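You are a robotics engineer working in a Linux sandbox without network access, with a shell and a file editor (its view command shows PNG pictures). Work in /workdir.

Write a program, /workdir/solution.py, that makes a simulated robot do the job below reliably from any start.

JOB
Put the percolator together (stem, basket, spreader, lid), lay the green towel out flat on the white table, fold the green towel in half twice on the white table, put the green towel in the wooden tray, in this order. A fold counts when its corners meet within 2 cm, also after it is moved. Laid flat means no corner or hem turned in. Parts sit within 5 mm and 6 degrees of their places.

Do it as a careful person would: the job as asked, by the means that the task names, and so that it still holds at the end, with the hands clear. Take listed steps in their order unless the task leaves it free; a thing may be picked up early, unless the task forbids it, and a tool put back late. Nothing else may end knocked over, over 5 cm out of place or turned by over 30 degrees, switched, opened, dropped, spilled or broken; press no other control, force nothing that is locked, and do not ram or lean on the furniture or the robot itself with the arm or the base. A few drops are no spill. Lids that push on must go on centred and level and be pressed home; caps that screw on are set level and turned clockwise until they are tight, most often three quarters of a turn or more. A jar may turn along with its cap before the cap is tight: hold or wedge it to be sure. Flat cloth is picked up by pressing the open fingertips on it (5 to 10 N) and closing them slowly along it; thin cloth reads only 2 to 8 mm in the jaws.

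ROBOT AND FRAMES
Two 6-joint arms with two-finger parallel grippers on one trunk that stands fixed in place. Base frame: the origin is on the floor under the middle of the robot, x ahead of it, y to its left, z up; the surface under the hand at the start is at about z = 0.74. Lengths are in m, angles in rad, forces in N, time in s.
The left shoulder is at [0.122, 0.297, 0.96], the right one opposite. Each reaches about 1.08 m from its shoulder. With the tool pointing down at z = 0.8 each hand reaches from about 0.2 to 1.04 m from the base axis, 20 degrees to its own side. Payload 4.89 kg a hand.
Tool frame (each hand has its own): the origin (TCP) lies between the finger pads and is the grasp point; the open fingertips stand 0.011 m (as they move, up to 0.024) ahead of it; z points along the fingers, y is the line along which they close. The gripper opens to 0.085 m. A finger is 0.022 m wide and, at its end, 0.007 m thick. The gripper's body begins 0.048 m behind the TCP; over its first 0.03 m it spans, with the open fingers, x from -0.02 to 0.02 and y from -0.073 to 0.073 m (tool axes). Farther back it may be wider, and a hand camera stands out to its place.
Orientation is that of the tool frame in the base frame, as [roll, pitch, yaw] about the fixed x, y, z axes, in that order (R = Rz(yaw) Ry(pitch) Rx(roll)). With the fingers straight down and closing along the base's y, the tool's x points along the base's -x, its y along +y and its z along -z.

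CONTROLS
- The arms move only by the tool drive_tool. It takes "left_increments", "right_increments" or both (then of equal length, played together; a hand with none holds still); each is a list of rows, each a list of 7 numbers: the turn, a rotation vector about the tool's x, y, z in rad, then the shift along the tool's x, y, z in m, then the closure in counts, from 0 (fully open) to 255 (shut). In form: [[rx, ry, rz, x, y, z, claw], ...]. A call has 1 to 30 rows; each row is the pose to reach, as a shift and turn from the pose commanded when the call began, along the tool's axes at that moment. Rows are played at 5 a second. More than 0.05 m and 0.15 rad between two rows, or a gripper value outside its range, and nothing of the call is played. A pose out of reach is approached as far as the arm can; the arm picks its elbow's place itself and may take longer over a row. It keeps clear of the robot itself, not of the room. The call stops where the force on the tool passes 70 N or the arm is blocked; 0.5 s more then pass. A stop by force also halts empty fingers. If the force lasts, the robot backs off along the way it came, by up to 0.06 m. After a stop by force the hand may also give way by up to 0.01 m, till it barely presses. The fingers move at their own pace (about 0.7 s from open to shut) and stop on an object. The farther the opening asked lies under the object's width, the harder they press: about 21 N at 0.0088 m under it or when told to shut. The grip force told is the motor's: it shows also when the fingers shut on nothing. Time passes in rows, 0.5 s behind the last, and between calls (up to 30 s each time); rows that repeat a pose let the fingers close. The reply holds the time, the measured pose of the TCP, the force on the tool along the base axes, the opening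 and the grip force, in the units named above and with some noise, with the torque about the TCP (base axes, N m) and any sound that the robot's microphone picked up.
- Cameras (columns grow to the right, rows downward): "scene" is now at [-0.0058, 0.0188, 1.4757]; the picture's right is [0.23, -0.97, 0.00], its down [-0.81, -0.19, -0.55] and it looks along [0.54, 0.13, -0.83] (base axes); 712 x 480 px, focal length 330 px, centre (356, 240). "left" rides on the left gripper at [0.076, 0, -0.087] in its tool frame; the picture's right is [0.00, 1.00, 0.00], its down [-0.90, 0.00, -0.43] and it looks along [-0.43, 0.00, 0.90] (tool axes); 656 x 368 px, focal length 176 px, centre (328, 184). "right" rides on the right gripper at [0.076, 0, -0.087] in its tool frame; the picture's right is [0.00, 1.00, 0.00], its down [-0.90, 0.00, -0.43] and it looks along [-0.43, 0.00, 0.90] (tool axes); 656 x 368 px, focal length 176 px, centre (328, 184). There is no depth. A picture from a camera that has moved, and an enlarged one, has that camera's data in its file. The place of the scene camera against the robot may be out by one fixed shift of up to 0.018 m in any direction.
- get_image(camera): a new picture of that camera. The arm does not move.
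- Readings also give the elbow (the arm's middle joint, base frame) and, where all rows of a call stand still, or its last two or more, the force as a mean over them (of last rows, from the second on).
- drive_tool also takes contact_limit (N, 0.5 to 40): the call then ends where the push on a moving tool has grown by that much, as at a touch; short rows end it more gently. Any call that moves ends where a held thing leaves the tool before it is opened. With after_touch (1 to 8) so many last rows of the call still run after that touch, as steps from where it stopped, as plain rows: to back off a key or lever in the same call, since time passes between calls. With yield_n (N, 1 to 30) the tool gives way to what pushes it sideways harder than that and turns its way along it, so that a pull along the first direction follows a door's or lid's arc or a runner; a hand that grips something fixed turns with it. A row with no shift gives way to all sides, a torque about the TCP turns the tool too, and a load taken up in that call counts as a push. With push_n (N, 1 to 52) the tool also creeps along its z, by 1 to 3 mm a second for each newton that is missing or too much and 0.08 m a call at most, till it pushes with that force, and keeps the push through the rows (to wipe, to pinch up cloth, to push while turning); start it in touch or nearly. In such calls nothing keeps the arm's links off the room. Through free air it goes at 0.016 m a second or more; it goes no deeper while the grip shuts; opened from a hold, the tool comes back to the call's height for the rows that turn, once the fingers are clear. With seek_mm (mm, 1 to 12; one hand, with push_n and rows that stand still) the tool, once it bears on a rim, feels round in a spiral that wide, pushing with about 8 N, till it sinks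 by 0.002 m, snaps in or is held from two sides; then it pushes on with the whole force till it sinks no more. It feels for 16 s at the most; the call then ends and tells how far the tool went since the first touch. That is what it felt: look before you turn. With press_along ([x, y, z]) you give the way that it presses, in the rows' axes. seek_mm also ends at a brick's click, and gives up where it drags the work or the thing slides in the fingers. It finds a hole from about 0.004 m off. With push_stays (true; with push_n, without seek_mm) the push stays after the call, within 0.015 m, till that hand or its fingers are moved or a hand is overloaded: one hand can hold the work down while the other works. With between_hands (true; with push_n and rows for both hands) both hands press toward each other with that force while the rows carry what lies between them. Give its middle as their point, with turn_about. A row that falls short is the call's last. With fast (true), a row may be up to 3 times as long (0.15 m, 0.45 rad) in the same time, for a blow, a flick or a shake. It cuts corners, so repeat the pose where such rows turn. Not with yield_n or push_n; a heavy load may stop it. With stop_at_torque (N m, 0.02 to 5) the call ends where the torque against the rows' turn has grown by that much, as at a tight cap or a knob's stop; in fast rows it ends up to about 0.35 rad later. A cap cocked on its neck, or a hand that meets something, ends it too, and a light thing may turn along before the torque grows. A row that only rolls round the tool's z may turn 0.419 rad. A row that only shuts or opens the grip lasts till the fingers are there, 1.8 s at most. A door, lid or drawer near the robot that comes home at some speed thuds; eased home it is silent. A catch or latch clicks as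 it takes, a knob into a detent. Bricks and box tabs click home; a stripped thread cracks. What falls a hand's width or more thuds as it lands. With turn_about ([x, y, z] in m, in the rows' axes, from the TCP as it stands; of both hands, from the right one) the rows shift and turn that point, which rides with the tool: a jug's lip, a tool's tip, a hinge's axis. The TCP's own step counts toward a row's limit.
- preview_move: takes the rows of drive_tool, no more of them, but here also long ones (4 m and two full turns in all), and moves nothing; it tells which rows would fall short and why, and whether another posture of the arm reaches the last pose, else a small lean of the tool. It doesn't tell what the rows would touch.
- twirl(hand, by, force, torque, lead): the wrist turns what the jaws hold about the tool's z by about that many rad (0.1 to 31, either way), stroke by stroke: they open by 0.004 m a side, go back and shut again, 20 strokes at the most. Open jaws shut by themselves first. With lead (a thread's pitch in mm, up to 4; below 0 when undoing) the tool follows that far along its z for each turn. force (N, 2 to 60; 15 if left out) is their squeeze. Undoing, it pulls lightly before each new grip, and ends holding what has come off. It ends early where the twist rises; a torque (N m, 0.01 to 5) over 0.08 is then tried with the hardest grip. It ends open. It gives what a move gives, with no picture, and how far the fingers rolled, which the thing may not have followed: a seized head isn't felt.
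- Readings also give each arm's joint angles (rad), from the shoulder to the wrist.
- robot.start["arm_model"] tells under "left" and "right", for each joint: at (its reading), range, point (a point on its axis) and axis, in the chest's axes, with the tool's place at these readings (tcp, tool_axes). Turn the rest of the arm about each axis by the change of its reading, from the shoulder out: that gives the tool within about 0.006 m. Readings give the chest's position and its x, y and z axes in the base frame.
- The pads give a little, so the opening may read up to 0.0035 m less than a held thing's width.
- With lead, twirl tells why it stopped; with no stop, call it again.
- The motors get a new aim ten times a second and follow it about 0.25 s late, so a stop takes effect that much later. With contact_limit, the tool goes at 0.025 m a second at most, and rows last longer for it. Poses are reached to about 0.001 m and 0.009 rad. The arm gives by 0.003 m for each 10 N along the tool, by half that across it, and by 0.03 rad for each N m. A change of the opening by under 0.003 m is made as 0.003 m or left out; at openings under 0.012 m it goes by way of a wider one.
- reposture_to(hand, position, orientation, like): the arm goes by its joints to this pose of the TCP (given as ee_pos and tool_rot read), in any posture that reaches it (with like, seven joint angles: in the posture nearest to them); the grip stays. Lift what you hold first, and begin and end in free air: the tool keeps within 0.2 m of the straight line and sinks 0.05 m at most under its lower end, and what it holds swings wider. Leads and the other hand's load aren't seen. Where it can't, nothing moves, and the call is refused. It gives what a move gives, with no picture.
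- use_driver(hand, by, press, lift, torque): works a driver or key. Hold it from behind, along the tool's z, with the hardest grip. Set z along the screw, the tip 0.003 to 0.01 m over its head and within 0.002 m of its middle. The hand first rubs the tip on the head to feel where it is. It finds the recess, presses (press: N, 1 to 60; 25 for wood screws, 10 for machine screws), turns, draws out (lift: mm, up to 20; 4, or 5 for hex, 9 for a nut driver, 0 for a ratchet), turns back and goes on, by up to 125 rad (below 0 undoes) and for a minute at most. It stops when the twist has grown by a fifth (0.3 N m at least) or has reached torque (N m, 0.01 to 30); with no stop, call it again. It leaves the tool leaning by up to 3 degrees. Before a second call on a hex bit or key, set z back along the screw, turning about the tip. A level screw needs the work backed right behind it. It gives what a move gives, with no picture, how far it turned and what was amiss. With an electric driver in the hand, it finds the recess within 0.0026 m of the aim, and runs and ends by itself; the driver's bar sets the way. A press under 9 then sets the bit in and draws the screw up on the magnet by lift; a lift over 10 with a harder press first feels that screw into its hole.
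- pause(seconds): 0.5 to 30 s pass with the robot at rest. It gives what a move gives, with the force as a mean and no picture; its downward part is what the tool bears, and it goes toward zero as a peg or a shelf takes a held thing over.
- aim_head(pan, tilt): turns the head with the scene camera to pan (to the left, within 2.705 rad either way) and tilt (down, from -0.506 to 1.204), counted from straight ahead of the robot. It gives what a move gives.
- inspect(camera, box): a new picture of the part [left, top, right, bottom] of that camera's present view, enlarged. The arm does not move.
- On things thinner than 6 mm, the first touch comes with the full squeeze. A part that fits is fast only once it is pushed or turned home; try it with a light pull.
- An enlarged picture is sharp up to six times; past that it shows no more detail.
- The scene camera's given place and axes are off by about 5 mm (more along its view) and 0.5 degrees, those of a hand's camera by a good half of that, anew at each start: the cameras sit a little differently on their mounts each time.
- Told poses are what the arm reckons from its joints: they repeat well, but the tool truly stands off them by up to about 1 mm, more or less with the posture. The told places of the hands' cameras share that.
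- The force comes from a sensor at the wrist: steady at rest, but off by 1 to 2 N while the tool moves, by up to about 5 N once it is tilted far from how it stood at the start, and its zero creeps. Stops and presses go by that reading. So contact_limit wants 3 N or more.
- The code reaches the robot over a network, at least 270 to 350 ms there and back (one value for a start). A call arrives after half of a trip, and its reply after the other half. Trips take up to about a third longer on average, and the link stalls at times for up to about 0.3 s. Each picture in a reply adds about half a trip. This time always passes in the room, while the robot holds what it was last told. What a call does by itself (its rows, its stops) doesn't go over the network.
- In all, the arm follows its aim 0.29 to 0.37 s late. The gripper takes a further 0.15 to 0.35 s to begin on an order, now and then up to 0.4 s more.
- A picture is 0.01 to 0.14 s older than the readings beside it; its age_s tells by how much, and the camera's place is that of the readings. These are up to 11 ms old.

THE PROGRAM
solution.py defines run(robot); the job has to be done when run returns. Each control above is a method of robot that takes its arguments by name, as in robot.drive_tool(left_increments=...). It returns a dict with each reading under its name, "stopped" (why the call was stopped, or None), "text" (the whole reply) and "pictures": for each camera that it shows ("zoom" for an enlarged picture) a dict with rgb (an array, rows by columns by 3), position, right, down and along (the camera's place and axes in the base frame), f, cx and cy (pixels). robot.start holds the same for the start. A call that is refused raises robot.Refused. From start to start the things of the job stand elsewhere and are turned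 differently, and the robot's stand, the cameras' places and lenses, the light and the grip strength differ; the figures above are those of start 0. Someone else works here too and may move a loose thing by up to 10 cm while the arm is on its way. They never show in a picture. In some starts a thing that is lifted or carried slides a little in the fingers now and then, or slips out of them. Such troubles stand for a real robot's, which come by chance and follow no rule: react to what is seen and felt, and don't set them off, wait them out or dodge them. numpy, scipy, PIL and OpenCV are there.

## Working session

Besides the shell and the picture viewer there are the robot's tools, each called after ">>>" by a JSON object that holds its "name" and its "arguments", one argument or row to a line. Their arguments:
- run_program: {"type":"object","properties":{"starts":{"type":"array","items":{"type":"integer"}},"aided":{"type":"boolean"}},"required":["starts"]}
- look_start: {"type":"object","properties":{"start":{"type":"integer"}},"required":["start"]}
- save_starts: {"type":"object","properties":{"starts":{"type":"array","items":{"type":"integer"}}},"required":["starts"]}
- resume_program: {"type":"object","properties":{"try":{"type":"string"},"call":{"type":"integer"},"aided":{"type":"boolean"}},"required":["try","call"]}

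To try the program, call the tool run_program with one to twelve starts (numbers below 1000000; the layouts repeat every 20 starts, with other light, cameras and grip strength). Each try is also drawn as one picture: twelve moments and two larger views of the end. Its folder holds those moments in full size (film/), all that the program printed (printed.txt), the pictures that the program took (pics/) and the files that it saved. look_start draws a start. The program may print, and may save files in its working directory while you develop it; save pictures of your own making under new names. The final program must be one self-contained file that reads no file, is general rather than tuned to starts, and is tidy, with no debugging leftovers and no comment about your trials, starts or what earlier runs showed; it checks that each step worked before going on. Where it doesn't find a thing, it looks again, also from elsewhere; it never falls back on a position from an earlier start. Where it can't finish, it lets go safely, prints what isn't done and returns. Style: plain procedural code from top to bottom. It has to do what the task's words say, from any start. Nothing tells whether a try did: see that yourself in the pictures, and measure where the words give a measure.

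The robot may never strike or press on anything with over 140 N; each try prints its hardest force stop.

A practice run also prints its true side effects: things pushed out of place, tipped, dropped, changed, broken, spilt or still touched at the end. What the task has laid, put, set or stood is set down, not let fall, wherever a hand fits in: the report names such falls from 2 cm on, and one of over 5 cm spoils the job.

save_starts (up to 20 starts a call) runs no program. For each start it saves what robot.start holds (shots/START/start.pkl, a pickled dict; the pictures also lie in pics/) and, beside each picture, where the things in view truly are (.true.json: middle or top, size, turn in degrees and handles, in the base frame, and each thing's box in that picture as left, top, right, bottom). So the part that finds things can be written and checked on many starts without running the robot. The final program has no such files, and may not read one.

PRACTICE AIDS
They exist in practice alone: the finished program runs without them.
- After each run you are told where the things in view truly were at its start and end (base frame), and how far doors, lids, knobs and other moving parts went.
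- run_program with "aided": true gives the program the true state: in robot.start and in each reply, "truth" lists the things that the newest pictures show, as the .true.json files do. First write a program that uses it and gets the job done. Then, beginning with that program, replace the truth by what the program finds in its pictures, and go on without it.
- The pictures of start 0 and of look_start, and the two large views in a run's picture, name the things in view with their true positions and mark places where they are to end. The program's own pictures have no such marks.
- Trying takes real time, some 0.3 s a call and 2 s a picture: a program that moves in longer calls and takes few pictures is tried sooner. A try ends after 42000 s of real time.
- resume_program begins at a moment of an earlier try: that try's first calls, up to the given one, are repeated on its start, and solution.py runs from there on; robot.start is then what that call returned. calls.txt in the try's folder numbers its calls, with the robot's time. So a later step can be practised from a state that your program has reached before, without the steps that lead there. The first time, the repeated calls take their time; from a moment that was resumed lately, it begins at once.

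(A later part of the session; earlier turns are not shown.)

```bash
cd /workdir && cat src/d_cloth_seeing.py src/b_seeing.py
```

```text
# ---------------------------------------------------------------- seeing the towel
# The towel is checked. Along two of its hems runs the edge of a green stripe; the other two are white.

LONG, SHORT, PERIOD, STRIPE = 0.459, 0.301, 0.04, 0.017
GREEN_HEM, WHITE_HEM = -0.003, 0.02  # from such a hem to the middle of the nearest stripe
CELL = 0.002


def clear_of_things(xy):
    """How far points lie inside the bare part of the table."""
    return np.minimum(inset(S['table'], xy), -np.maximum(inset(S['board'], xy), inset(S['tray'], xy)))


def dye_map(pics, z=TABLE + 0.002):
    """A map of the towel's dye, each cell from the camera most nearly over it: 0 for white, 0.6 in a stripe, 1 where stripes cross."""
    dye, slant = 0.0, np.inf
    for pic in pics:
        rgb, seen, xy = plan_view(pic, S['table']['at'], TABLE_SIZE, CELL, z)
        seen &= inset(S['board'], xy) < -0.008
        r, g, b = np.log(rgb + 6).transpose(2, 0, 1)
        hue = 1.6 * g - r - 0.6 * b
        hue = np.maximum(seen * (hue - np.median(hue[seen] if seen.any() else hue)), -0.03).astype(np.float32)
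        ground = cv2.blur(cv2.morphologyEx(cv2.blur(hue, (5, 5)), cv2.MORPH_OPEN, np.ones((27, 27))), (15, 15))
        here_slant = np.where(seen, np.linalg.norm(xy - pic['position'][:2], axis=2), np.inf)
        dye, slant = np.where(here_slant < slant, hue - ground, dye), np.minimum(here_slant, slant)
    full = max(0.4, np.percentile(dye[dye > 0.1], 90)) if np.any(dye > 0.1) else 1.0
    dye = np.interp(dye / full, [0.06, 0.18, 0.35, 0.85], [0, 0.6, 0.7, 1]).astype(np.float32)
    _, patch = cv2.connectedComponents(cv2.dilate((dye > 0.4).astype(np.uint8), np.ones((11, 11))))
    crossings = np.bincount(patch[dye > 0.9], minlength=patch.max() + 1)
    dye *= crossings[patch] > max(30, 0.1 * crossings.max())
    covered = cv2.morphologyEx((dye > 0.35).astype(np.uint8), cv2.MORPH_CLOSE, cv2.getStructuringElement(cv2.MORPH_ELLIPSE, (19, 19)))
    return {'dye': dye, 'known': np.isfinite(slant), 'xy': xy, 'points': xy[dye > 0.45], 'spread': covered.sum() * CELL ** 2 / (LONG * SHORT)}


def dye_at(cloth, xy, layer='dye'):
    return sample(np.asarray(cloth[layer], np.float32), ((xy - cloth['xy'][0, 0]) / CELL + 0.5)[..., ::-1])


def weave(a, b, firsts):
    """The dye at distances a and b inside two hems."""
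    sa, sb = [np.clip((STRIPE / 2 - np.abs((t - first + PERIOD / 2) % PERIOD - PERIOD / 2)) / 0.004 + 0.5, 0, 1) for t, first in zip((a, b), firsts)]
    return (np.clip(np.minimum(a, b) / 0.004 + 0.5, 0, 1) * (0.6 * (sa + sb) - 0.2 * sa * sb)).astype(np.float32)


def find_corners(cloth, least=0.55):
    """Corners that lie open on the table, best first. Seen from a corner, the cloth lies left of its first hem."""
    points = cloth['points']
    if len(points) < 20:
        return []
    t = np.arange(-14, 29) * CELL
    a, b = np.meshgrid(t, t, indexing='ij')
    weight = (np.exp(-(a * a + b * b) / (2 * 0.03 ** 2)) * np.where(np.minimum(a, b) < 0, 2, 1)).astype(np.float32)
    models = [weave(a, b, (i, j)) for i in (GREEN_HEM, WHITE_HEM) for j in (GREEN_HEM, WHITE_HEM)]
    rough = []
    for turn in np.radians(np.arange(0, 360, 6)):
        U = np.array([heading(turn), perp(heading(turn))])
        spans = [np.arange(along.min() - 0.06, along.max() + 0.07, CELL) for along in (points @ U.T).T]
        grid = np.dstack(np.meshgrid(*spans, indexing='ij')) @ U
        dye = dye_at(cloth, grid)
        power = cv2.matchTemplate(dye * dye, weight, cv2.TM_CCORR)
        for kind, model in enumerate(models):
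            score = (2 * cv2.matchTemplate(dye, weight * model, cv2.TM_CCORR) - power) / (weight * model ** 2).sum()
            rows, cols = np.nonzero((score == cv2.dilate(score, np.ones((15, 15)))) & (score > 0.25))
            rough += [(score[r, c], kind, grid[r + 14, c + 14], turn) for r, c in zip(rows, cols)]
    tried, found = [], []
    for rigid, kind, at, turn in sorted(rough, key=lambda r: -r[0]):
        if len(tried) < 30 and all(k != kind or apart(at, p) > 0.012 for k, p in tried):
            tried.append((kind, at))
            scale = np.sqrt(weight / (weight * models[kind] ** 2).sum())

            def misses(x):
                u, v = x[4] * heading(x[2]), x[5] * heading(x[3])
                gaps = scale * (dye_at(cloth, at + 0.03 * x[:2] + a[..., None] * u + b[..., None] * v) - models[kind])
                return np.append(gaps, 0.35 * np.array([x[3] - x[2] - QUARTER, x[4] - 1, x[5] - 1, 2 * max(0, x[4] - 1), 2 * max(0, x[5] - 1)]))
            best = least_squares(lambda x: misses(x + [-1, -1, turn - 1, turn + QUARTER - 1, 0, 0]), np.ones(6), diff_step=0.02, max_nfev=12)
            x = best.x + [-1, -1, turn - 1, turn + QUARTER - 1, 0, 0]
            found.append({'at': at + 0.03 * x[:2], 'hems': [heading(x[2]), heading(x[3])], 'score': 0.6 * (1 - 2 * best.cost) + 0.4 * rigid})
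    corners = []
    for corner in sorted(found, key=lambda c: -c['score']):
        seen = dye_at(cloth, corner['at'] + 0.015 * np.mgrid[-1:2, -1:2].T, 'known').mean() > 0.85
        if seen and corner['score'] > least and all(apart(corner['at'], c['at']) > 0.035 for c in corners):
            corners.append(corner)
    return corners


def far_tip(cloth, origin):
    """The cloth's farthest end from a point, told like a corner; for where no corner lies open."""
    points = cloth['points']
    end = points[np.linalg.norm(points - origin, axis=1).argmax()]
    inward = bearing(points[np.linalg.norm(points - end, axis=1) < 0.06].mean(0) - end)
    return {'at': end, 'hems': [heading(inward - 0.4), heading(inward + 0.4)], 'score': 0.5}


def soft(image, width):
    return cv2.GaussianBlur(np.asarray(image, np.float32), (0, 0), width / CELL)


def whole_weaves():
    """The four ways that the flat towel can look, with a border of 2 cm."""
    a, b = np.meshgrid(*[np.arange(-0.02, size + 0.021, CELL) for size in (LONG, SHORT)], indexing='ij')
    within = np.clip(np.minimum(LONG - a, SHORT - b) / 0.004 + 0.5, 0, 1).astype(np.float32)
    return [within * weave(a, b, (i, j)) for i in (GREEN_HEM, LONG - GREEN_HEM) for j in (GREEN_HEM, SHORT - GREEN_HEM)]


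def fit_sheet(cloth):
    """Lays the whole towel's weave onto the map. Gives its rectangle, with its 'corners', counter-clockwise from the near right
    one, and the 'flaws' at twenty points along the hem from each of them: over 1 where something is turned in."""
    middle, _, rough = cv2.minAreaRect(cloth['points'].astype(np.float32))
    wide = np.dstack(np.meshgrid(*[np.arange(-0.08, size + 0.081, CELL) - size / 2 for size in (LONG, SHORT)], indexing='ij'))
    models, best = whole_weaves(), (-1,)
    for turn in wrap(2 * np.radians(rough + np.add.outer([0, 90], np.arange(-12, 13, 2)))).ravel() / 2:
        U = np.array([heading(turn), perp(heading(turn))])
        grid = middle + 0.985 * wide @ U
        for model in models:
            _, score, _, (col, row) = cv2.minMaxLoc(cv2.matchTemplate(dye_at(cloth, grid), model, cv2.TM_CCOEFF_NORMED))
            best = max(best, (score, model, U, grid[row:row + model.shape[0], col:col + model.shape[1]]), key=lambda t: t[0])
    _, model, U, place = best
    slopes = np.gradient(soft(model, 0.004), CELL)
    for width in np.geomspace(0.07, 0.018, 16):
        gap = soft(model - dye_at(cloth, place), 0.004)
        place = place + np.dstack([soft(g * gap, width) / (soft(g * g, width) + 60) for g in slopes]) @ U
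    dye = dye_at(cloth, place)
    found = np.minimum(cv2.dilate(dye, np.ones((3, 3))), model)
    ends = np.array([[0, 0], [LONG, 0], [LONG, SHORT], [0, SHORT]])
    rim = ends[:, None] + np.linspace(0, 1, 21)[:-1, None] * (np.roll(ends, -1, 0) - ends)[:, None]
    cells = ((rim + 0.02) / CELL + 0.5)[..., ::-1]
    tips, hems = [sample(1 - (soft(found, width) + 0.005) / (soft(model, width) + 0.005), cells) for width in (0.006, 0.011)]
    rim = sample(place.astype(np.float32), cells)
    short = np.array([LONG, SHORT] * 2) - np.linalg.norm(np.roll(rim[:, 0], -1, 0) - rim[:, 0], axis=1)
    flaws = np.maximum(hems / 0.55, np.maximum(short, np.roll(short, 1))[:, None] / 0.025 * (np.arange(20) == 0))
    flaws[:, 0] = np.maximum(flaws[:, 0], tips[:, 0] / 0.42)
    dbg_sheet(rim, tips, hems, short)
    return {'at': rim[::2, 10].mean(0), 'turn': bearing(rim[2, 10] - rim[0, 10]) - QUARTER, 'size': np.array([LONG, SHORT]), 'corners': rim[:, 0], 'flaws': flaws, 'model': model}


def find_end(cloth, models, at, turn, cells):
    """Finds the last cells of an end of the towel that faces about this way, with its hem's middle near a point.
    Gives that middle, the ways outward and to the left, as long as the cloth lies stretched, and how well it fits."""
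    local = np.dstack(np.meshgrid(np.arange(-0.02, LONG + 0.021, CELL)[-cells:] - LONG, np.arange(-0.02, SHORT + 0.021, CELL) - SHORT / 2, indexing='ij'))
    wide, best = np.pad(local, ((25, 25), (25, 25), (0, 0)), 'reflect', reflect_type='odd'), (-1,)
    for t in turn + np.radians(np.arange(-16, 17, 2)):
        for U in (np.array([0.985 * heading(t), stretched * perp(heading(t))]) for stretched in (0.94, 0.985)):
            for model in models:
                _, score, _, (col, row) = cv2.minMaxLoc(cv2.matchTemplate(dye_at(cloth, at + wide @ U), model[-cells:], cv2.TM_CCOEFF_NORMED))
                best = max(best, (score, at + (np.array([row, col]) - 25) * CELL @ U, U, model[-cells:]), key=lambda b: b[0])
    _, at, U, model = best

    def changed(x):
        return at + 0.05 * (x[:2] - 1), U + 0.4 * (x[2:].reshape(2, 2) - 1)

    def misses(x):
        middle, ways = changed(x)
        return soft((dye_at(cloth, middle + local @ ways) - model) * dye_at(cloth, at + local @ U, 'known'), 0.003).ravel()
    at, U = changed(least_squares(misses, np.ones(6), diff_step=0.01, max_nfev=15).x)
    return at, U[0], U[1], np.corrcoef(dye_at(cloth, at + local @ U).ravel(), model.ravel())[0, 1]
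# ---------------------------------------------------------------- pictures

def project(pic, points):
    d = np.asarray(points, float) - pic['position']
    depth = np.maximum(d @ pic['along'], 0.01)
    return np.stack([pic['cx'] + pic['f'] * (d @ pic['right']) / depth, pic['cy'] + pic['f'] * (d @ pic['down']) / depth], -1)


def remounted(pic, mount):
    """The picture with its camera shifted and turned by a correction given in the camera's own axes."""
    A = np.array([pic['right'], pic['down'], pic['along']]).T
    right, down, along = (A @ Rot.from_rotvec(mount[3:]).as_matrix()).T
    return dict(pic, position=pic['position'] + A @ mount[:3], right=right, down=down, along=along)


def picture(hand, centre=None, radius=0.0):
    """A picture from a hand's camera: whole, or enlarged to what lies within radius of a point."""
    if centre is None:
        pic = S['robot'].get_image(camera=hand)['pictures'][hand]
    else:
        q, lens = measured(hand), S['lens'][hand]
        R, size = axes(q), np.array(lens['rgb'].shape[1::-1], float)
        camera = dict(lens, position=q[:3] + R @ lens['position'], **{k: R @ lens[k] for k in ('right', 'down', 'along')})
        uv = project(camera, [centre + radius * np.append(heading(a), 0) for a in np.arange(12) * np.pi / 6])
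        low, high = np.clip([uv.min(0), uv.max(0)], 0, size)
        half = size / 2 * np.clip(((high - low) / size).max(), 1 / 5, 0.99)
        middle = np.clip((low + high) / 2, half, size - half)
        pic = S['robot'].inspect(camera=hand, box=[int(v) for v in (*(middle - half), *(middle + half))])['pictures']['zoom']
    pic = remounted(dict(pic, position=np.asarray(pic['position'])), S['mount'][hand])
    dbg_picture(pic)
    return pic


def camera_over(hand, xy, z, yaw, free=room):
    """The pose that puts the hand's camera over a point, or as near to that as the arm has room for."""
    return within_reach(hand, pose(np.asarray(xy) + 0.076 * heading(yaw), z, yaw), free)


def sample(image, uv):
    uv = np.asarray(uv - 0.5, np.float32)
    return cv2.remap(image, uv[..., 0], uv[..., 1], cv2.INTER_LINEAR)


def open_view(pic, uv):
    """Which of these points lie in the picture and clear of the hand's own open fingers."""
    h, w = pic['rgb'].shape[:2]
    side, down = np.abs(uv[..., 0] - pic['cx']) / pic['f'], (uv[..., 1] - pic['cy']) / pic['f']
    hand = (down > 0.1) & (side < 0.55 + 1.25 * (down - 0.1)) & ((side > 0.27) | (down > 0.53))
    return (uv[..., 0] > 1) & (uv[..., 0] < w - 1) & (uv[..., 1] > 1) & (uv[..., 1] < h - 1) & ~hand


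def plan_view(pic, middle, size, cell, z, turn=0.0):
    """A picture laid onto a level plane, rows along heading(turn): its colours, what of it is seen, and each cell's place."""
    a, b = [(np.arange(n) - (n - 1) / 2) * cell for n in np.round(np.array(size) / cell).astype(int)]
    xy = middle + a[:, None, None] * heading(turn) + b[None, :, None] * perp(heading(turn))
    uv = np.clip(project(pic, np.dstack([xy, np.full(xy.shape[:2], z)])), -9, 9999)
    blur = max(0.4, 0.4 * pic['f'] * cell / (pic['position'][2] - z))
    return sample(cv2.GaussianBlur(pic['rgb'].astype(np.float32), (0, 0), blur), uv), open_view(pic, uv), xy


def mosaic(pics, middle, size, cell, z):
    """Maps of a level plane, mostly from the camera that looks most straight down: 'edges' (complex numbers that
    turn twice as fast as the edge does), 'tint' (greener than red, beside the table) and 'holes' (dark spots)."""
    maps, total = {'edges': 0, 'tint': 0, 'holes': 0}, 0.02
    for pic in pics:
        rgb, seen, xy = plan_view(pic, middle, size, cell, z)
        if not seen.any():
            continue
        tone = np.log(rgb + 40)
        slope = (cv2.Sobel(tone, cv2.CV_32F, 0, 1) + 1j * cv2.Sobel(tone, cv2.CV_32F, 1, 0)) / 8
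        slant = np.linalg.norm(xy - pic['position'][:2], axis=2) / (pic['position'][2] - z)
        weight = cv2.erode(seen.astype(np.uint8), np.ones((5, 5))) / (1 + slant ** 2) ** 3
        hue, grey = tone[..., 1] - tone[..., 0], cv2.blur(tone.mean(2), (3, 3))
        maps['edges'] += weight * (slope * slope).sum(2) / ((np.abs(slope) ** 2).sum(2) + 0.02 ** 2)
        maps['tint'] += weight * (hue - np.median(hue[seen]))
        maps['holes'] += weight * (cv2.morphologyEx(grey, cv2.MORPH_CLOSE, np.ones((7, 7))) - grey)
        total += weight
    return {'xy': xy, 'cell': cell, **{k: m / total for k, m in maps.items()}}


# ---------------------------------------------------------------- finding shapes by their edges
# A shape is its edges' points and tangents in its own frame. Its place is
# [x, y, z of its base, slope of its axis toward x, toward y, turn about the axis].

def circles(*rings):
    """The shape made of level circles, each given as (radius, height)."""
    points, tangents = [], []
    for radius, height in rings:
        a = np.linspace(0, 2 * np.pi, int(16 + 1600 * radius), endpoint=False)
        points.append(np.stack([radius * np.cos(a), radius * np.sin(a), height + 0 * a], 1))
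        tangents.append(np.stack([-np.sin(a), np.cos(a), 0 * a], 1))
    return np.concatenate(points), np.concatenate(tangents)


def rectangle(size):
    """The shape made of a level rectangle's sides, without their ends."""
    t, (x, y) = np.linspace(-0.45, 0.45, 60)[:, None], np.eye(3)[:2]
    sides = [(s * a * (a[:2] @ size) / 2 + t * b * (b[:2] @ size), b + 0 * t) for a, b in ((x, y), (y, x)) for s in (1, -1)]
    return tuple(np.concatenate(part) for part in zip(*sides))


def axes_at(place):
    z = unit([place[3], place[4], 1.0])
    x = unit(np.cross([0, 1, 0], z))
    return np.array([x, np.cross(z, x), z]).T @ Rot.from_euler('z', place[5]).as_matrix()


def shape_scores(maps, shape, turn=0.0):
    """For every cell of a mosaic, how well the shape centred there lies on the edges."""
    points, tangents = [(part[:, :2] @ [1, 1j]) * np.exp(1j * turn) for part in shape]
    cells = np.round(np.array([points.real, points.imag]) / maps['cell']).astype(int)
    n = np.abs(cells).max(1) + 3
    kernel = np.zeros(2 * n + 1, complex)
    np.add.at(kernel, tuple(cells + n[:, None]), -tangents.conj() ** 2 / len(points))
    kernel = cv2.GaussianBlur(kernel.real, (0, 0), 0.7) + 1j * cv2.GaussianBlur(kernel.imag, (0, 0), 0.7)
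    return fftconvolve(maps['edges'], kernel[::-1, ::-1], 'same').real


def find_rectangle(maps, size, turns, filled=None):
    """The best place and turn for a rectangle of this size, by its edges and by what fills it."""
    best, xy = {'score': -1.0}, maps['xy']
    for turn in turns:
        score = shape_scores(maps, rectangle(size), turn)
        if filled is not None:
            area = inset({'at': xy.mean((0, 1)), 'turn': turn, 'size': size}, xy) > 0
            score = (score + fftconvolve(filled, area / area.sum(), 'same')) / 2
        if score.max() > best['score']:
            best = {'score': score.max(), 'at': xy.reshape(-1, 2)[score.argmax()], 'turn': turn, 'size': np.array(size)}
    return best


def outline(pic, shape, place):
    """Where a shape's points lie in a picture, and the edges' normals there."""
    uv, ahead = [project(pic, place[:3] + points @ axes_at(place).T) for points in (shape[0], shape[0] + 1e-4 * shape[1])]
    return uv, (ahead - uv)[:, ::-1] * [1, -1] / np.linalg.norm(ahead - uv, axis=1, keepdims=True)


def nearest_edges(slopes, uv, normals, reach):
    """The edge nearest to each point along its normal, and whether there is one within reach pixels."""
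    t = np.arange(-reach - 1, reach + 1.01, 0.5)
    gx, gy = [sample(g, uv[:, None] + t[None, :, None] * normals[:, None]) for g in slopes]
    nx, ny = normals[:, 0, None, None], normals[:, 1, None, None]
    across, along = np.linalg.norm(gx * nx + gy * ny, axis=2), np.linalg.norm(gy * nx - gx * ny, axis=2)
    a, b, c = across[:, :-2], across[:, 1:-1], across[:, 2:]
    peak = (b >= a) & (b > c) & (b > 0.01) & (along[:, 1:-1] < 0.5 * b)
    i, k = np.arange(len(uv)), (peak * np.minimum(b, 0.06) * np.exp(-(t[1:-1] / (reach + 1)) ** 2)).argmax(1)
    a, b, c = a[i, k], b[i, k], c[i, k]
    return uv + (t[k + 1] + 0.25 * (c - a) / np.maximum(2 * b - a - c, 1e-6))[:, None] * normals, peak[i, k]


def fit_shape(shape, pic, slopes, place, slack):
    """Lays a shape onto the edges next to it. slack tells how far each number of its place may be out.
    Gives the place and the share of the shape's points that lie on an edge."""
    spread = np.diag(np.pad(slack, (0, 6 - len(slack))))[np.flatnonzero(slack)]
    change = np.zeros(len(spread))
    for reach in (5, 3, 2, 2):
        uv, normals = outline(pic, shape, place + change @ spread)
        edges, found = nearest_edges(slopes, uv, normals, reach)

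        def misses(x):
            gaps = ((outline(pic, shape, place + x @ spread)[0] - edges) * normals).sum(1)
            return np.concatenate([gaps[found], 0.5 * x])
        best = least_squares(misses, change, loss='cauchy', f_scale=0.3 * reach, max_nfev=12)
        change = best.x
    return place + change @ spread, (np.abs(best.fun[:-len(change)]) < 0.8).sum() / len(uv)


def edges_of(pic):
    """A picture's slopes, and its edges as vectors that turn twice as fast as their normals."""
    tone = np.log(cv2.GaussianBlur(pic['rgb'].astype(np.float32), (0, 0), 0.9) + 40)
    gx, gy = slopes = [cv2.Sobel(tone, cv2.CV_32F, dx, 1 - dx, scale=1 / 8) for dx in (1, 0)]
    strength = (gx * gx + gy * gy).sum(2) + 0.02 ** 2
    return slopes, cv2.GaussianBlur(np.dstack([(gx * gx - gy * gy).sum(2) / strength, 2 * (gx * gy).sum(2) / strength]), (0, 0), 1.2)


def find_shape(shape, pic, guesses, span, slack):
    """Searches a picture for a shape within span (level, upright) of some guesses at its place, and fits it."""
    slopes, field = edges_of(pic)
    step = 3 * apart(pic['position'], guesses[0][:3] + shape[0].mean(0)) / pic['f']
    level, upright = [np.arange(-(s // d), s // d + 1) * d for s, d in zip(span, (step, 2.5 * step))]
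    shifts = np.stack(np.meshgrid(level, level, upright), -1).reshape(-1, 3)
    starts = []
    for guess in guesses:
        nx, ny = outline(pic, shape, guess)[1].T
        points = guess[:3] + shape[0] @ axes_at(guess).T
        scores = np.concatenate([(sample(field, project(pic, points + part[:, None])) * np.stack([nx * nx - ny * ny, 2 * nx * ny], 1)).sum((1, 2))
                                 for part in np.array_split(shifts, len(shifts) // 4000 + 1)])
        starts += [(scores[k], shifted(guess, shifts[k])) for k in np.argsort(scores)[-2:]]
    starts = sorted(starts, key=lambda s: -s[0])[:5]
    return max((fit_shape(shape, pic, slopes, start, slack) for _, start in starts), key=lambda fit: fit[1])


def calibrate(hand, shape, place, radius, views, prepare=dict):
    """Finds how the hand's camera truly sits, from views of a level shape of known height. Gives the shape's place."""
    seen = []
    for offset, z, yaw in views:
        move({hand: camera_over(hand, place[:2] + offset, z, yaw)}, width=0.085)
        pic = prepare(picture(hand, place[:3] + shape[0].mean(0), radius))
        found, share = find_shape(shape, pic, [place], (0.014, 0.015), [0.01, 0.01, 0.01, 0.02, 0.02, 0.03])
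        dbg('  view', found - place, share)
        if share > 0.45:
            seen.append((pic, *outline(pic, shape, found)))
    if len(seen) < len(views) - 1:
        return None
    spread = np.diag([0.01, 0.01, 0, 0, 0, 0.03] + [0.003] * 3 + [0.006] * 3)[[0, 1, *range(5, 12)]]

    def misses(x, used):
        change = x @ spread
        gaps = [((outline(remounted(pic, change[6:]), shape, place + change[:6])[0] - uv) * normals).sum(1) for pic, uv, normals in used]
        return np.concatenate([*(g * 2 / math.sqrt(len(g)) for g in gaps), 0.7 * x])
    for choices in ([seen], [seen[:k] + seen[k + 1:] for k in range(len(seen))]):
        best = min((least_squares(misses, np.zeros(len(spread)), args=(used,)) for used in choices), key=lambda fit: fit.cost)
        miss = math.sqrt((best.fun[:-len(spread)] ** 2).sum() / len(choices[0])) / 2
        dbg('calibrated', hand, best.x @ spread, miss)
        if miss < 0.7:
            S['mount'][hand] = S['mount'][hand] + (best.x @ spread)[6:]
            return place + (best.x @ spread)[:6]
    return None


# ---------------------------------------------------------------- the table, the draining board and the tray

TABLE_SIZE, BOARD_SIZE, TRAY_SIZE = (0.82, 1.27), (0.35, 0.25), (0.3, 0.225)
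BOARD, TRAY_RIM = TABLE + 0.009, TABLE + 0.028
ANY_TURN = np.radians(np.arange(-90, 90, 3))


def wood_only(pic):
    """The picture with wood in one even shade and all else in another."""
    tone = np.log(cv2.GaussianBlur(pic['rgb'].astype(np.float32), (0, 0), 0.6) + 20)
    hue = tone[..., 0] - tone[..., 1]
    wood = np.clip((hue - np.median(hue[tone[..., 1] > np.percentile(tone[..., 1], 70)])) / 0.16 - 0.15, 0, 1)
    return dict(pic, rgb=np.dstack([120 + 40 * wood] * 3))


def find_furniture():
    """Finds the table, the draining board and the tray in the pictures from high above. True if all are there."""
    pics = [remounted(pic, S['mount'][hand]) for hand, pic in S['survey']]
    maps = mosaic(pics, np.array([0.7, 0.1]), (1.4, 2.0), 0.005, TABLE)
    S['table'] = find_rectangle(maps, TABLE_SIZE, np.radians(np.arange(-8, 8.1)))
    maps = mosaic(pics, S['table']['at'], TABLE_SIZE, 0.004, BOARD)
    S['board'] = find_rectangle(maps, BOARD_SIZE, ANY_TURN, maps['tint'] > 0.04)
    maps = mosaic(pics, S['table']['at'], TABLE_SIZE, 0.004, TRAY_RIM)
    S['tray'] = find_rectangle(maps, TRAY_SIZE, ANY_TURN, maps['tint'] < -0.1)
    dbg_furniture()
    return S['table']['score'] > 0.25 and S['board']['score'] > 0.45 and S['tray']['score'] > 0.6


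def survey():
    """Looks over the whole table, and trues the right hand's camera on the tray's rim."""
    S['survey'] = []
    for x in (0.47, 0.62, 0.36):
        move({h: [at_height(here(h), max(here(h)[2], 1.1)), pose((x, y), 1.2)] for h, y in zip(HANDS, (0.35, -0.2))}, width=0.085)
        S['survey'] += [(h, picture(h)) for h in HANDS]
        if find_furniture():
            break
    else:
        raise Unfinished('the table, the draining board and the tray were not all found')
    views = [((-0.04, 0.0), 1.12, 0), ((0.0, 0.05), 0.98, -QUARTER), ((-0.03, 0.0), 0.98, 0), ((0.0, -0.05), 0.98, QUARTER), ((0.06, 0.0), 1.04, 1.6 * QUARTER)]
    calibrate('right', rectangle(TRAY_SIZE), np.array([*S['tray']['at'], TRAY_RIM, 0, 0, S['tray']['turn']]), 0.2, views, wood_only)
```

```bash
cd /workdir && cat dev/debug.py dev/build.py dev/r7.py dev/r8.py dev/fake.py dev/why.py dev/test_fold.py; ls dev
```

```text
import pickle, time, traceback
np.set_printoptions(precision=4, suppress=True, linewidth=200, legacy='1.25')
_T0 = time.time()
LIMIT = 4500
NAMES = {'pot': 'percolator pot', 'stem': 'pump stem', 'basket': 'coffee basket', 'spreader': 'spreader disc', 'lid': 'percolator lid'}
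def _fmt(a):
    if isinstance(a, (float, np.floating)): return '%.3f' % a
    if isinstance(a, (tuple, list)): return '(' + ' '.join(_fmt(x) for x in a) + ')'
    return str(a)
def dbg(*a):
    with open('log.txt', 'a') as f:
        f.write('%3d %4.0f ' % (S.get('calls', 0), S['last'].get('clock', 0)) + ' '.join(_fmt(x) for x in a) + '\n')
def truth():
    return S.get('truth', {})
def dbg_picture(pic):
    S['n'] = S.get('n', 0) + 1
    pickle.dump({'pic': pic, 'truth': truth(), 'asked': dict(S['asked']), 'call': S.get('calls', 0), 'S': {k: S[k] for k in ('table', 'board', 'tray', 'mount', 'pot') if k in S}}, open('shot%03d.pkl' % S['n'], 'wb'))
def dbg_part(tag, name, place, share):
    t = truth().get(NAMES[name])
    e = ''
    if t:
        e = 'err %s tilt %.1f/%d' % (np.round(1000 * (point_on(place, PARTS[name]['top'] / 2) - t['centre'] + ([0.0105, 0, 0] if name == 'pot' else 0)), 1), math.degrees(math.atan(np.hypot(*place[3:5]))), t['tilt'])
    dbg(tag, name, '#%d' % S['n'], place[:5], share, e)
def dbg_furniture():
    S.setdefault('furn', {}).update({k: v for k, v in truth().items() if k in FURN.values()})
    dbg('furniture', *[(k, S[k]['score'], S[k]['at'], S[k]['turn'], 'err', np.round(1000 * (S[k]['at'] - S['furn'][n].get('top', S['furn'][n].get('centre'))[:2])) if n in S['furn'] else '?') for k, n in FURN.items()])
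def dbg_scene(tag):
    if not S.get('peek', True): return
    r = S['robot'].inspect(camera='scene', box=[200, 40, 620, 323])
    S['k'] = S.get('k', 0) + 1
    cv2.imwrite('peek%02d_%s.png' % (S['k'], tag), r['pictures']['zoom']['rgb'][..., ::-1])
    dbg_towel('    peek%02d %s' % (S['k'], tag))
def dbg_towel(tag):
    t = truth().get('green towel')
    if t:
        C = np.array(t['own_corners'])
        dbg(tag, str(np.round(C * 1000).astype(int).tolist()).replace(' ', ''), 'open', t['lies_open'], 'top', t['top_z'], 'd01,02,03,12,13,23', [int(1000 * apart(C[i], C[j])) for i in range(4) for j in range(i + 1, 4)])
def dbg_corners(cloth, corners):
    t = truth().get('green towel')
    C = np.array(t['own_corners'])[:, :2] if t else np.zeros((1, 2))
    dbg('  corners #%d' % S['n'], *['%.2f c%d:%d' % (c['score'], np.linalg.norm(C - c['at'], axis=1).argmin(), 1000 * np.linalg.norm(C - c['at'], axis=1).min()) for c in corners[:6]])
    dbg_towel('    truth')
def dbg_sheet(rim, tips, hems, short):
    t = truth().get('green towel')
    C = np.array(t['own_corners']) if t else np.zeros((4, 3))
    d = np.linalg.norm(rim[:, :1] - C[None, :, :2], axis=2)
    dbg('  sheet', ' '.join('c%d:%2d z%2d b%.2f h%.2f s%2d |' % (d[i].argmin(), 1000 * d[i].min(), 1000 * C[d[i].argmin(), 2] - 740, tips[i, 0], hems[i].max(), 1000 * short[i]) for i in range(4)), t and t['lies_open'], t and t['top_z'])
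def dbg_pack(corners, lengths, spread):
    dbg('  pack #%d' % S['n'], np.round(lengths.T.ravel() * 1000), 'fill', spread * LONG * SHORT / np.prod(lengths.mean(0)))
    dbg_towel('    truth')
def dbg_snap(hand, tag):
    snap(hand, tip(hand), 0.09, tag)
def dbg_pinched(hands):
    dbg('  pinched', *[(h, here(h)[:4], '%.4f' % opening(h), '%.0f' % S['last'][h + '_grip_force']) for h in hands])
    if S.get('more'):
        picture('left', tip('left'), 0.05); dbg_towel('   ')
FURN = {'table': 'white table', 'board': 'draining board', 'tray': 'linen tray'}
class _Spy:
    def __init__(self, robot):
        self._r = robot; self.start = robot.start; self.Refused = robot.Refused
    def __getattr__(self, k):
        f = getattr(self._r, k)
        def g(**kw):
            if time.time() - _T0 > LIMIT: raise TimeoutError('real time')
            r = f(**kw)
            S['calls'] = S.get('calls', 0) + 1
            t = r.get('truth')
            if t and r.get('pictures'):
                S['truth'] = {o['name']: o for o in (t['things'] if isinstance(t, dict) else t)}
            return r
        return g
def _safe(f):
    def g(*a, **k):
        try: return f(*a, **k)
        except Exception: dbg('DBG FAILED', traceback.format_exc()[-200:])
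    return g
for _k in [k for k in globals() if k.startswith('dbg_')]: globals()[_k] = _safe(globals()[_k])
_run = run
def run(robot):
    try:
        _run(_Spy(robot))
    except Exception:
        dbg(" | ".join(traceback.format_exc().strip().split("\n")[-4:]))
        print(traceback.format_exc()[-150:])
    dbg('real time %.0f' % (time.time() - _T0))
def restore(robot):
    S.update(robot=robot, lens={}, mount={h: np.zeros(6) for h in HANDS})
    S['last'] = robot.pause(seconds=0.5)
    S['asked'] = {h: measured(h) for h in HANDS}
    S['width'] = {h: opening(h) if opening(h) > 0.012 else 0.0 for h in HANDS}
    for h in HANDS:
        pic, q = robot.get_image(camera=h)['pictures'][h], measured(h)
        R = axes(q)
        S['lens'][h] = dict(pic, position=R.T @ (pic['position'] - q[:3]), **{k: R.T @ pic[k] for k in ('right', 'down', 'along')})
    S.update(S0); S['assembled'] = True
    find_work_place()
def true_corners():
    return np.array(truth()['green towel']['own_corners'])
def snap(hand, at, radius, tag):
    p = picture(hand, np.asarray(at, float), radius)
    S['k'] = S.get('k', 0) + 1
    cv2.imwrite('peek%02d_%s.png' % (S['k'], tag), p['rgb'][..., ::-1])
    dbg_towel('    peek%02d %s' % (S['k'], tag))
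"""build.py dev|final [run file] [shot file for S0]"""
import sys, glob, re, pickle
import numpy as np
files = sorted(glob.glob('/workdir/src/[a-y]_*.py')) + [sys.argv[2] if len(sys.argv) > 2 else '/workdir/src/z_run.py']
s = ''.join(open(f).read() for f in files)
if sys.argv[1] == 'dev':
    s += open('/workdir/dev/debug.py').read()
    if len(sys.argv) > 3:
        np.set_printoptions(legacy='1.25')
        s += '\nfrom numpy import array\nS0 = ' + repr(pickle.load(open(sys.argv[3], 'rb'))['S']) + '\n'
else:
    s = ''.join(l for l in s.splitlines(True) if not re.match(r'\s*dbg(_\w+)?\(', l))
compile(s, 'solution.py', 'exec')
open('/workdir/solution.py', 'w').write(s)
print(len(s.splitlines()), 'lines')
import dis, builtins, types
_g={}; _c=compile(open('/workdir/solution.py').read(),'solution.py','exec'); exec(_c,_g)
_used=set()
def _walk(c):
    for i in dis.get_instructions(c):
        if i.opname in('LOAD_GLOBAL','LOAD_NAME'):
            _used.add(i.argval)
            if i.argval not in _g and not hasattr(builtins,i.argval): print('UNDEFINED',i.argval,'in',c.co_name)
    for k in c.co_consts:
        if isinstance(k,types.CodeType): _walk(k)
_walk(_c); print('unused:',[k for k in _g if k not in _used and not k.startswith(('_','dbg')) and k not in('run','restore','true_corners')])


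def run(robot):
    restore(robot)
    pack = second_fold(look_at_pack(np.array([0.66, 0]), -QUARTER, 2))
    dbg_scene('quartered')
    dbg('AWAY', pack and put_away(pack))
    snap('right', [*S['tray']['at'], TABLE], 0.16, 'end')


def run(robot):
    restore(robot)
    dbg('AWAY', put_away(look_at_pack(np.array([0.56, -0.07]), -1.857, 4)))
    snap('right', [*S['tray']['at'], TABLE], 0.16, 'end')
"""a robot that just goes where it is told, for planning tests"""
exec(open('/workdir/dev/test_plan.py').read().split("if __name__")[0])
LOG={'least':1,'rows':0}
def play(paths, **o):
    n=max(len(p) for p in paths.values()); LOG['rows']+=n
    for i in range(n):
        for h,p in paths.items(): S['asked'][h]=p[min(i,len(p)-1)][0].copy(); S['width'][h]=p[min(i,len(p)-1)][1]
        m=margin(dict(S['asked']))
        if m<LOG['least']: LOG['least']=m; LOG['at']=({h:S['asked'][h].round(2) for h in HANDS},[f.name for f in traceback.extract_stack()[-5:-2]])
    return True
def dbg_scene(t): pass
def fake(s):
    c=setup(s); S['width']={h:0.085 for h in HANDS}; LOG.update(least=1,rows=0); find_work_place()
    S['asked']={h: camera_over(h, S['middle'] + [0.03, SIDE[h] * 0.12], 1.1, SIDE[h] * QUARTER) for h in HANDS}
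import inspect as _i,re as _re
_src=open('/workdir/src/a_motion.py').read(); _src=_src[_src.index('def room('):_src.index('def off_pot')]
exec(_src.replace('def room','def _terms').replace('return min(','return ('))
def why(h,q):
    t=_terms(h,q); k=int(np.argmin(t)); return '%s%.0f'%(['wall','table','tray','pot','chest','near','reach','roll'][k],1000*t[k])
exec(open('/workdir/dev/fake.py').read()); exec(open('/workdir/dev/why.py').read())
for s in range(20):
    t0=time.time(); fake(s); t1=time.time()
    r=lambda dx,dy,t: round(1000*room_at_hem(placed(CORNERS*[.452,.294]/2,np.array([*(S['spot']+[dx,dy]),t]))))
    ts=turning_spot()
    print(s,S['table']['at'],(S['spot']-[0,S['middle'][1]]).round(3),r(0,0,0),'x',r(-.02,0,0),r(.03,0,0),'y',r(0,-.03,0),r(0,.03,0),'t',r(0,0,-.15),r(0,0,.15),'%.1fs'%(t1-t0),(ts-[0,S['middle'][1],0]).round(2),round(1000*room_to_turn_over(placed(CORNERS*HALVED/2,ts))))
base.py
big.py
brief.py
build.py
close.py
cloth.py
debug.py
dims.py
e_cloth_moves_080.py
env.py
f_flatten_080.py
fake.py
flog.sh
g_fold_080.py
g_fold_old.py
l.sh
layouts.py
looks.sh
mont.py
moved.py
n_edge.py
parts.py
plan.py
r1.py
r2.py
r3.py
r3_pinch.py
r4.py
r5.py
r6.py
r6_run.py
r7.py
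r8.py
release_stats.py
seg.sh
sub.py
sumlog.py
survey.py
t.py
t1.py
t10.py
t11.py
t12.py
t13.py
t14.py
t15.py
t16.py
t17.py
t18.py
t19.py
t2.py
t20.py
t3.py
t4.py
t5.py
t6.py
t7.py
t8.py
t9.py
test_close.py
test_corners.py
test_end.py
test_fold.py
test_parts.py
test_plan.py
test_relay.py
test_sheet.py
test_survey.py
test_turn.py
tlog.sh
util.py
why.py
zoom.py
```

```bash
cd /workdir && ls -lt --time-style=full-iso runs | head -50 | awk '{print $7,$9}' | cut -c1-8,19- | tr '\n' ';'; echo; for d in runs/08[0-9]_* runs/090_*; do echo $d $(tail -1 $d/log.txt) $(head -c 150 $d/calls.txt | tr '\n' ' '); done | cut -c1-220
```

```text
 ;00:15:02 092_start117;00:14:55 092_start114;00:14:39 092_start129;00:14:21 092_start128;23:54:22 092_start112;23:51:38 092_start113;23:49:53 092_start130;23:49:16 092_start120;23:43:56 092_start116;23:40:24 092_start115;23:39:00 092_start119;23:10:05 092_start123;22:50:43 091_start108;22:27:41 091_start110;22:13:36 091_start103;21:48:47 091_start109;21:39:26 091_start105;21:38:18 091_start111;21:37:46 091_start106;21:36:57 091_start101;21:31:26 091_start107;21:30:14 091_start104;21:28:38 091_start102;21:18:03 091_start100;21:03:04 090_start31;20:45:21 089_start31;20:27:36 088_start31;17:06:17 087_start31;16:55:37 086_start31;16:45:14 085_start31;16:38:25 084_start31;16:24:31 083_start31;16:17:47 082_start31;15:44:05 081_start31;15:12:20 080_start62;14:44:56 080_start64;14:36:29 080_start66;14:26:00 080_start61;14:00:01 080_start60;13:57:52 080_start67;13:19:12 080_start63;13:17:09 080_start65;12:47:19 079_start40;12:37:48 078_start40;12:34:40 077_start40;12:32:46 076_start42;12:28:04 075_start40;12:25:25 074_start42;12:23:48 073_start42;
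runs/080_start60 511 1288 real time 4125 1 2.3 s drive_tool 2 2.6 s get_image 3 3.1 s get_image 4 7.2 s drive_tool 5 7.6 s inspect 6 11.5 s drive_tool 7 11.9 s inspect 8 15.8 s drive_tool 9 1
runs/080_start61 828 2088 real time 5695 1 2.1 s drive_tool 2 2.4 s get_image 3 3.0 s get_image 4 7.2 s drive_tool 5 7.6 s inspect 6 11.5 s drive_tool 7 11.9 s inspect 8 15.7 s drive_tool 9 1
runs/080_start62 1201 2947 real time 8461 1 2.1 s drive_tool 2 2.4 s get_image 3 2.9 s get_image 4 6.7 s drive_tool 5 7.1 s inspect 6 10.9 s drive_tool 7 11.2 s inspect 8 15.1 s drive_tool 9 1
runs/080_start63 261 617 real time 1723 1 2.6 s drive_tool 2 3.0 s get_image 3 3.6 s get_image 4 7.7 s drive_tool 5 8.1 s inspect 6 12.0 s drive_tool 7 12.4 s inspect 8 16.3 s drive_tool 9 1
runs/080_start64 876 2142 real time 6810 1 1.9 s drive_tool 2 2.3 s get_image 3 2.9 s get_image 4 7.5 s drive_tool 5 7.8 s inspect 6 11.7 s drive_tool 7 12.1 s inspect 8 16.0 s drive_tool 9 1
runs/080_start65 287 623 real time 1603 1 2.0 s drive_tool 2 2.3 s get_image 3 2.8 s get_image 4 7.0 s drive_tool 5 7.4 s inspect 6 11.3 s drive_tool 7 11.6 s inspect 8 15.5 s drive_tool 9 1
runs/080_start66 846 2128 real time 6326 1 2.3 s drive_tool 2 2.6 s get_image 3 3.1 s get_image 4 6.9 s drive_tool 5 7.3 s inspect 6 11.2 s drive_tool 7 11.6 s inspect 8 15.6 s drive_tool 9 1
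runs/080_start67 622 1420 real time 4028 1 2.3 s drive_tool 2 2.6 s get_image 3 3.0 s get_image 4 6.9 s drive_tool 5 7.2 s inspect 6 11.0 s drive_tool 7 11.3 s inspect 8 15.2 s drive_tool 9 1
runs/081_start31 16 334 real time 726 1 2.3 s drive_tool 2 2.7 s get_image 3 3.3 s get_image 4 7.2 s drive_tool 5 7.5 s inspect 6 11.4 s drive_tool 7 11.8 s inspect 8 15.8 s drive_tool 9 1
runs/082_start31 26 358 real time 98 1 2.3 s drive_tool 2 2.7 s get_image 3 3.3 s get_image 4 7.2 s drive_tool 5 7.5 s inspect 6 11.4 s drive_tool 7 11.8 s inspect 8 15.8 s drive_tool 9 1
runs/083_start31 47 402 real time 194 1 2.3 s drive_tool 2 2.7 s get_image 3 3.3 s get_image 4 7.2 s drive_tool 5 7.5 s inspect 6 11.4 s drive_tool 7 11.8 s inspect 8 15.8 s drive_tool 9 1
runs/084_start31 46 402 real time 224 1 2.3 s drive_tool 2 2.7 s get_image 3 3.3 s get_image 4 7.2 s drive_tool 5 7.5 s inspect 6 11.4 s drive_tool 7 11.8 s inspect 8 15.8 s drive_tool 9 1
runs/085_start31 50 411 real time 134 1 2.3 s drive_tool 2 2.7 s get_image 3 3.3 s get_image 4 7.2 s drive_tool 5 7.5 s inspect 6 11.4 s drive_tool 7 11.8 s inspect 8 15.8 s drive_tool 9 1
runs/086_start31 42 402 real time 230 1 2.3 s drive_tool 2 2.7 s get_image 3 3.3 s get_image 4 7.2 s drive_tool 5 7.5 s inspect 6 11.4 s drive_tool 7 11.8 s inspect 8 15.8 s drive_tool 9 1
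runs/087_start31 58 434 real time 324 1 2.3 s drive_tool 2 2.7 s get_image 3 3.3 s get_image 4 7.2 s drive_tool 5 7.5 s inspect 6 11.4 s drive_tool 7 11.8 s inspect 8 15.8 s drive_tool 9 1
runs/088_start31 118 610 real time 1895 1 2.3 s drive_tool 2 2.7 s get_image 3 3.3 s get_image 4 7.2 s drive_tool 5 7.5 s inspect 6 11.4 s drive_tool 7 11.8 s inspect 8 15.8 s drive_tool 9 1
runs/089_start31 54 570 real time 924 1 2.3 s drive_tool 2 2.7 s get_image 3 3.3 s get_image 4 7.2 s drive_tool 5 7.5 s inspect 6 11.4 s drive_tool 7 11.8 s inspect 8 15.8 s drive_tool 9 1
runs/090_start31 41 625 real time 744 1 2.3 s drive_tool 2 2.7 s get_image 3 3.3 s get_image 4 7.2 s drive_tool 5 7.5 s inspect 6 11.4 s drive_tool 7 11.8 s inspect 8 15.8 s drive_tool 9 1
```

```bash
cd /workdir && python3 dev/brief.py 092; cat dev/seg.sh dev/looks.sh dev/zoom.py dev/sub.py
```

```text
112 lid@116 | #39@119 .28 T43 T20 | #43@173 .71 nh.71 T49 T27 | #47@228 .87 nh.94 AGAIN-1 slide | #52@267 .94 nh.95 {} smooth | #58@287 .94 nh.95 {} FLAT@287 P#66[296 296 226 222] slide P#68[300 298 226 223] empty@333 P#71[299 298 226 226] empty@344 P#74[299 297 226 226] empty@355 P#77[299 298 226 226] empty@366 P#80[299 298 226 226] 3421s
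113 lid@116 | #39@119 .28 T42 T23 | #43@173 .85 nh.95 AGAIN-1 slide | #48@212 .90 nh.95 {1/c3:1 z3 b.04 h.78 s24} AGAIN-1 slide | #53@251 .94 nh.95 {} smooth | #59@271 .95 nh.96 {} FLAT@271 P#67[296 293 227 226] slide P#69[300 295 223 224] empty@318 P#72[299 293 225 226] empty@331 P#75[298 294 224 224] empty@344 P#78[300 294 224 224] empty@357 P#81[300 294 223 224] 3223s
114 lid@182 | #60@185 .28 T42 T39 T26 | #65@259 .86 nh.81 T51 T26 | #69@315 .85 nh.93 AGAIN-1 slide | #74@354 .94 nh.94 {1/c1:5 z1 b.49 h.20 s7,3/c3:12 z21 b.81 h.41 s13} smooth | #80@376 .94 nh.94 {3/c3:7 z18 b.63 h.29 s12} AGAIN1 slide | #85@415 .94 nh.96 {0/c1:7 z11 b.34 h.14 s9,2/c3:22 z1 b.93 h.61 s13} smooth | #91@436 .94 nh.96 {0/c1:5 z10 b.19 h.08 s7,2/c3:24 z1 b.94 h.68 s10} AGAIN1 slide | #96@475 .94 nh.94 {3/c3:15 z19 b.84 h.50 s17} smooth | #102@496 .95 nh.94 {3/c3:17 z13 b.82 h.43 s16} | TimeoutError: real time 4527s
115 lid@116 | #39@119 .28 T43 T26 | #43@173 .85 nh.94 AGAIN-1 slide | #48@212 .93 nh.95 {3/c1:1 z9 b.01 h.07 s10} smooth | #54@232 .94 nh.95 {3/c1:0 z9 b.02 h.07 s9} FLAT@232 P#62[297 295 226 225] slide slide P#64[302 293 225 226] empty@286 P#67[297 296 225 227] empty@297 P#70[302 296 225 227] empty@308 P#73[301 297 224 226] empty@319 P#76[299 296 225 227] 2588s
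116 lid@120 | #41@123 .28 T42 T26 | #45@177 .84 nh.95 AGAIN-1 slide | #50@216 .94 nh.96 {} smooth | #56@236 .95 nh.95 {} FLAT@236 P#64[297 293 227 223] slide P#66[300 294 222 220] empty@284 P#69[298 293 223 225] empty@297 P#72[298 294 224 224] empty@310 P#75[300 294 223 226] empty@323 P#78[298 292 222 226] 2801s
117 lid@139 | #49@142 .28 T48 T39 T53 T23 | #55@235 .72 nh.72 T51 T26 | #59@291 .85 nh.94 AGAIN-1 slide | #64@330 .93 nh.95 {} smooth | #70@350 .94 nh.95 {} FLAT@350 P#78[297 297 220 225] slide P#80[300 296 220 220] P#85[227 227 146 145] FOLDED@410(3 7 11 8 14 8) P#88[228 224 147 146] | TimeoutError: real time 4536s
119 lid@116 | #39@119 .28 T43 T26 | #43@174 .85 nh.95 AGAIN-1 slide | #48@213 .94 nh.96 {} smooth | #54@233 .93 nh.96 {} FLAT@233 P#62[296 294 227 224] slide P#64[302 296 224 224] empty@280 P#67[302 296 222 225] empty@291 P#70[301 295 224 226] empty@302 P#73[302 296 224 226] empty@313 P#76[302 295 224 225] 2478s
120 lid@129 | #42@132 .28 T41 T26 | #46@186 .87 nh.94 AGAIN-1 slide | #51@225 .94 nh.95 {} smooth | #57@245 .94 nh.95 {2/c0:3 z1 b.50 h.39 s14} AGAIN-1 slide | #62@283 .95 nh.95 {} smooth | #68@303 .95 nh.95 {} FLAT@303 P#76[296 294 226 223] slide P#78[297 295 226 225] empty@351 P#81[297 296 226 225] empty@364 P#84[298 296 227 226] empty@377 P#87[298 297 226 227] empty@390 P#90[297 298 227 227] 3082s
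123 lid@119 | #40@122 .28 nextNone | #43@141 .10 STOP@142(arm) nextFalse | #45@144 .09 STOP@145(arm) nextFalse | #47@147 .09 STOP@148(arm) nextFalse | #49@150 .09 STOP@151(arm) nextFalse | #51@153 .09 STOP@154(arm) nextFalse | #53@156 .09 STOP@157(arm) nextFalse | #55@159 .09 STOP@160(arm) nextFalse | #57@162 .09 STOP@163(arm) nextFalse 744s
128 lid@116 | #39@119 .27 T41 T17 nextFalse | #43@169 .25 T41 T22 | #49@233 .26 T47 T22 | #53@288 .75 nh.94 AGAIN-1 slide | #58@327 .92 nh.95 {} smooth | #64@347 .93 nh.96 {} FLAT@347 P#72[296 292 226 221] slide P#74[298 294 224 222] empty@394 | TimeoutError: real time 4503s
129 lid@122 | #40@125 .28 T43 T18 nextFalse | #46@177 .30 T41 T23 | #50@232 .65 nh.63 T51 T27 | #54@287 .86 nh.94 AGAIN-1 slide | #59@326 .92 nh.94 {2/c3:18 z1 b.87 h.48 s13} smooth | #65@347 .93 nh.94 {2/c3:18 z1 b.86 h.47 s8} AGAIN-1 slide | #70@386 .93 nh.94 {2/c3:18 z1 b.87 h.48 s10} smooth | #76@407 .94 nh.94 {2/c3:18 z1 b.87 h.48 s6} AGAIN1 | TimeoutError: real time 4514s
130 lid@116 | #39@119 .28 T43 T20 | #43@173 .78 nh.89 AGAIN-1 slide | #48@211 .94 nh.94 {1/c3:2 z8 b.03 h.07 s10,3/c1:7 z1 b.77 h.39 s12} smooth | #54@233 .95 nh.94 {1/c3:2 z9 b.04 h.09 s9,3/c1:6 z1 b.58 h.28 s11} AGAIN1 slide | #59@272 .94 nh.94 {} smooth | #65@292 .95 nh.94 {} FLAT@292 P#73[295 296 226 224] slide P#75[294 296 226 226] empty@340 P#78[296 295 228 227] empty@353 P#81[296 296 227 227] empty@366 P#84[297 294 227 225] empty@379 P#87[297 295 227 225] 3154s
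#!/bin/bash
# seg.sh run_start from-pattern to-pattern [drop]
echo "== $1"; sed -n "/$2/,/$3/p" /workdir/runs/${1/_/_start}/log.txt | sed 's/ d01,02,03,12,13,23//; s/^ *//; s/  */ /g; s/out of reach, approached as far as the arm can: row [0-9]* //' | grep -v "changed by as much\|${4:-still there}" | cut -c1-${W:-150}
#!/bin/bash
# looks.sh size px run_start:n,n,n ...
size=$1; px=$2; shift; shift; args=""
for a in "$@"; do r=${a%%:*}; for n in $(echo ${a##*:} | tr , ' '); do args="$args $r:$((n-1))+$n"; done; done
PX=$px python3 /workdir/dev/zoom.py /workdir/tmp/a.png $size $args
"""zoom.py out.png size cx,cy run:shots ..."""
import sys
src=open('/workdir/dev/plan.py').read().split("if __name__")[0].replace("mid=np.array([0.6,S['table']['at'][1]+0.0]) if C is None else (C.min(0)+C.max(0))/2","mid=np.array(t['centre'][:2])")
exec(src)
size=float(sys.argv[2])
ims=[topview(files_of(a),size/int(os.environ.get('PX',520)),(size,size))[0] for a in sys.argv[3:]]
cv2.imwrite(sys.argv[1],grid(ims,min(int(os.environ.get('COLS',3)),len(ims)))[...,::-1])
def sub(f,*pairs):
    s=open(f).read()
    for a,b in zip(pairs[::2],pairs[1::2]):
        assert a in s,(f,a)
        s=s.replace(a,b)
    open(f,'w').write(s)
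def redef(f,name,text):
    import re
    s=open(f).read(); a=s.index('def %s('%name); m=re.search(r'\n\n\n',s[a:]); b=a+m.end() if m else len(s)
    open(f,'w').write(s[:a]+((text.strip('\n')+('\n\n\n' if m else '\n')) if text else '')+s[b:])
```

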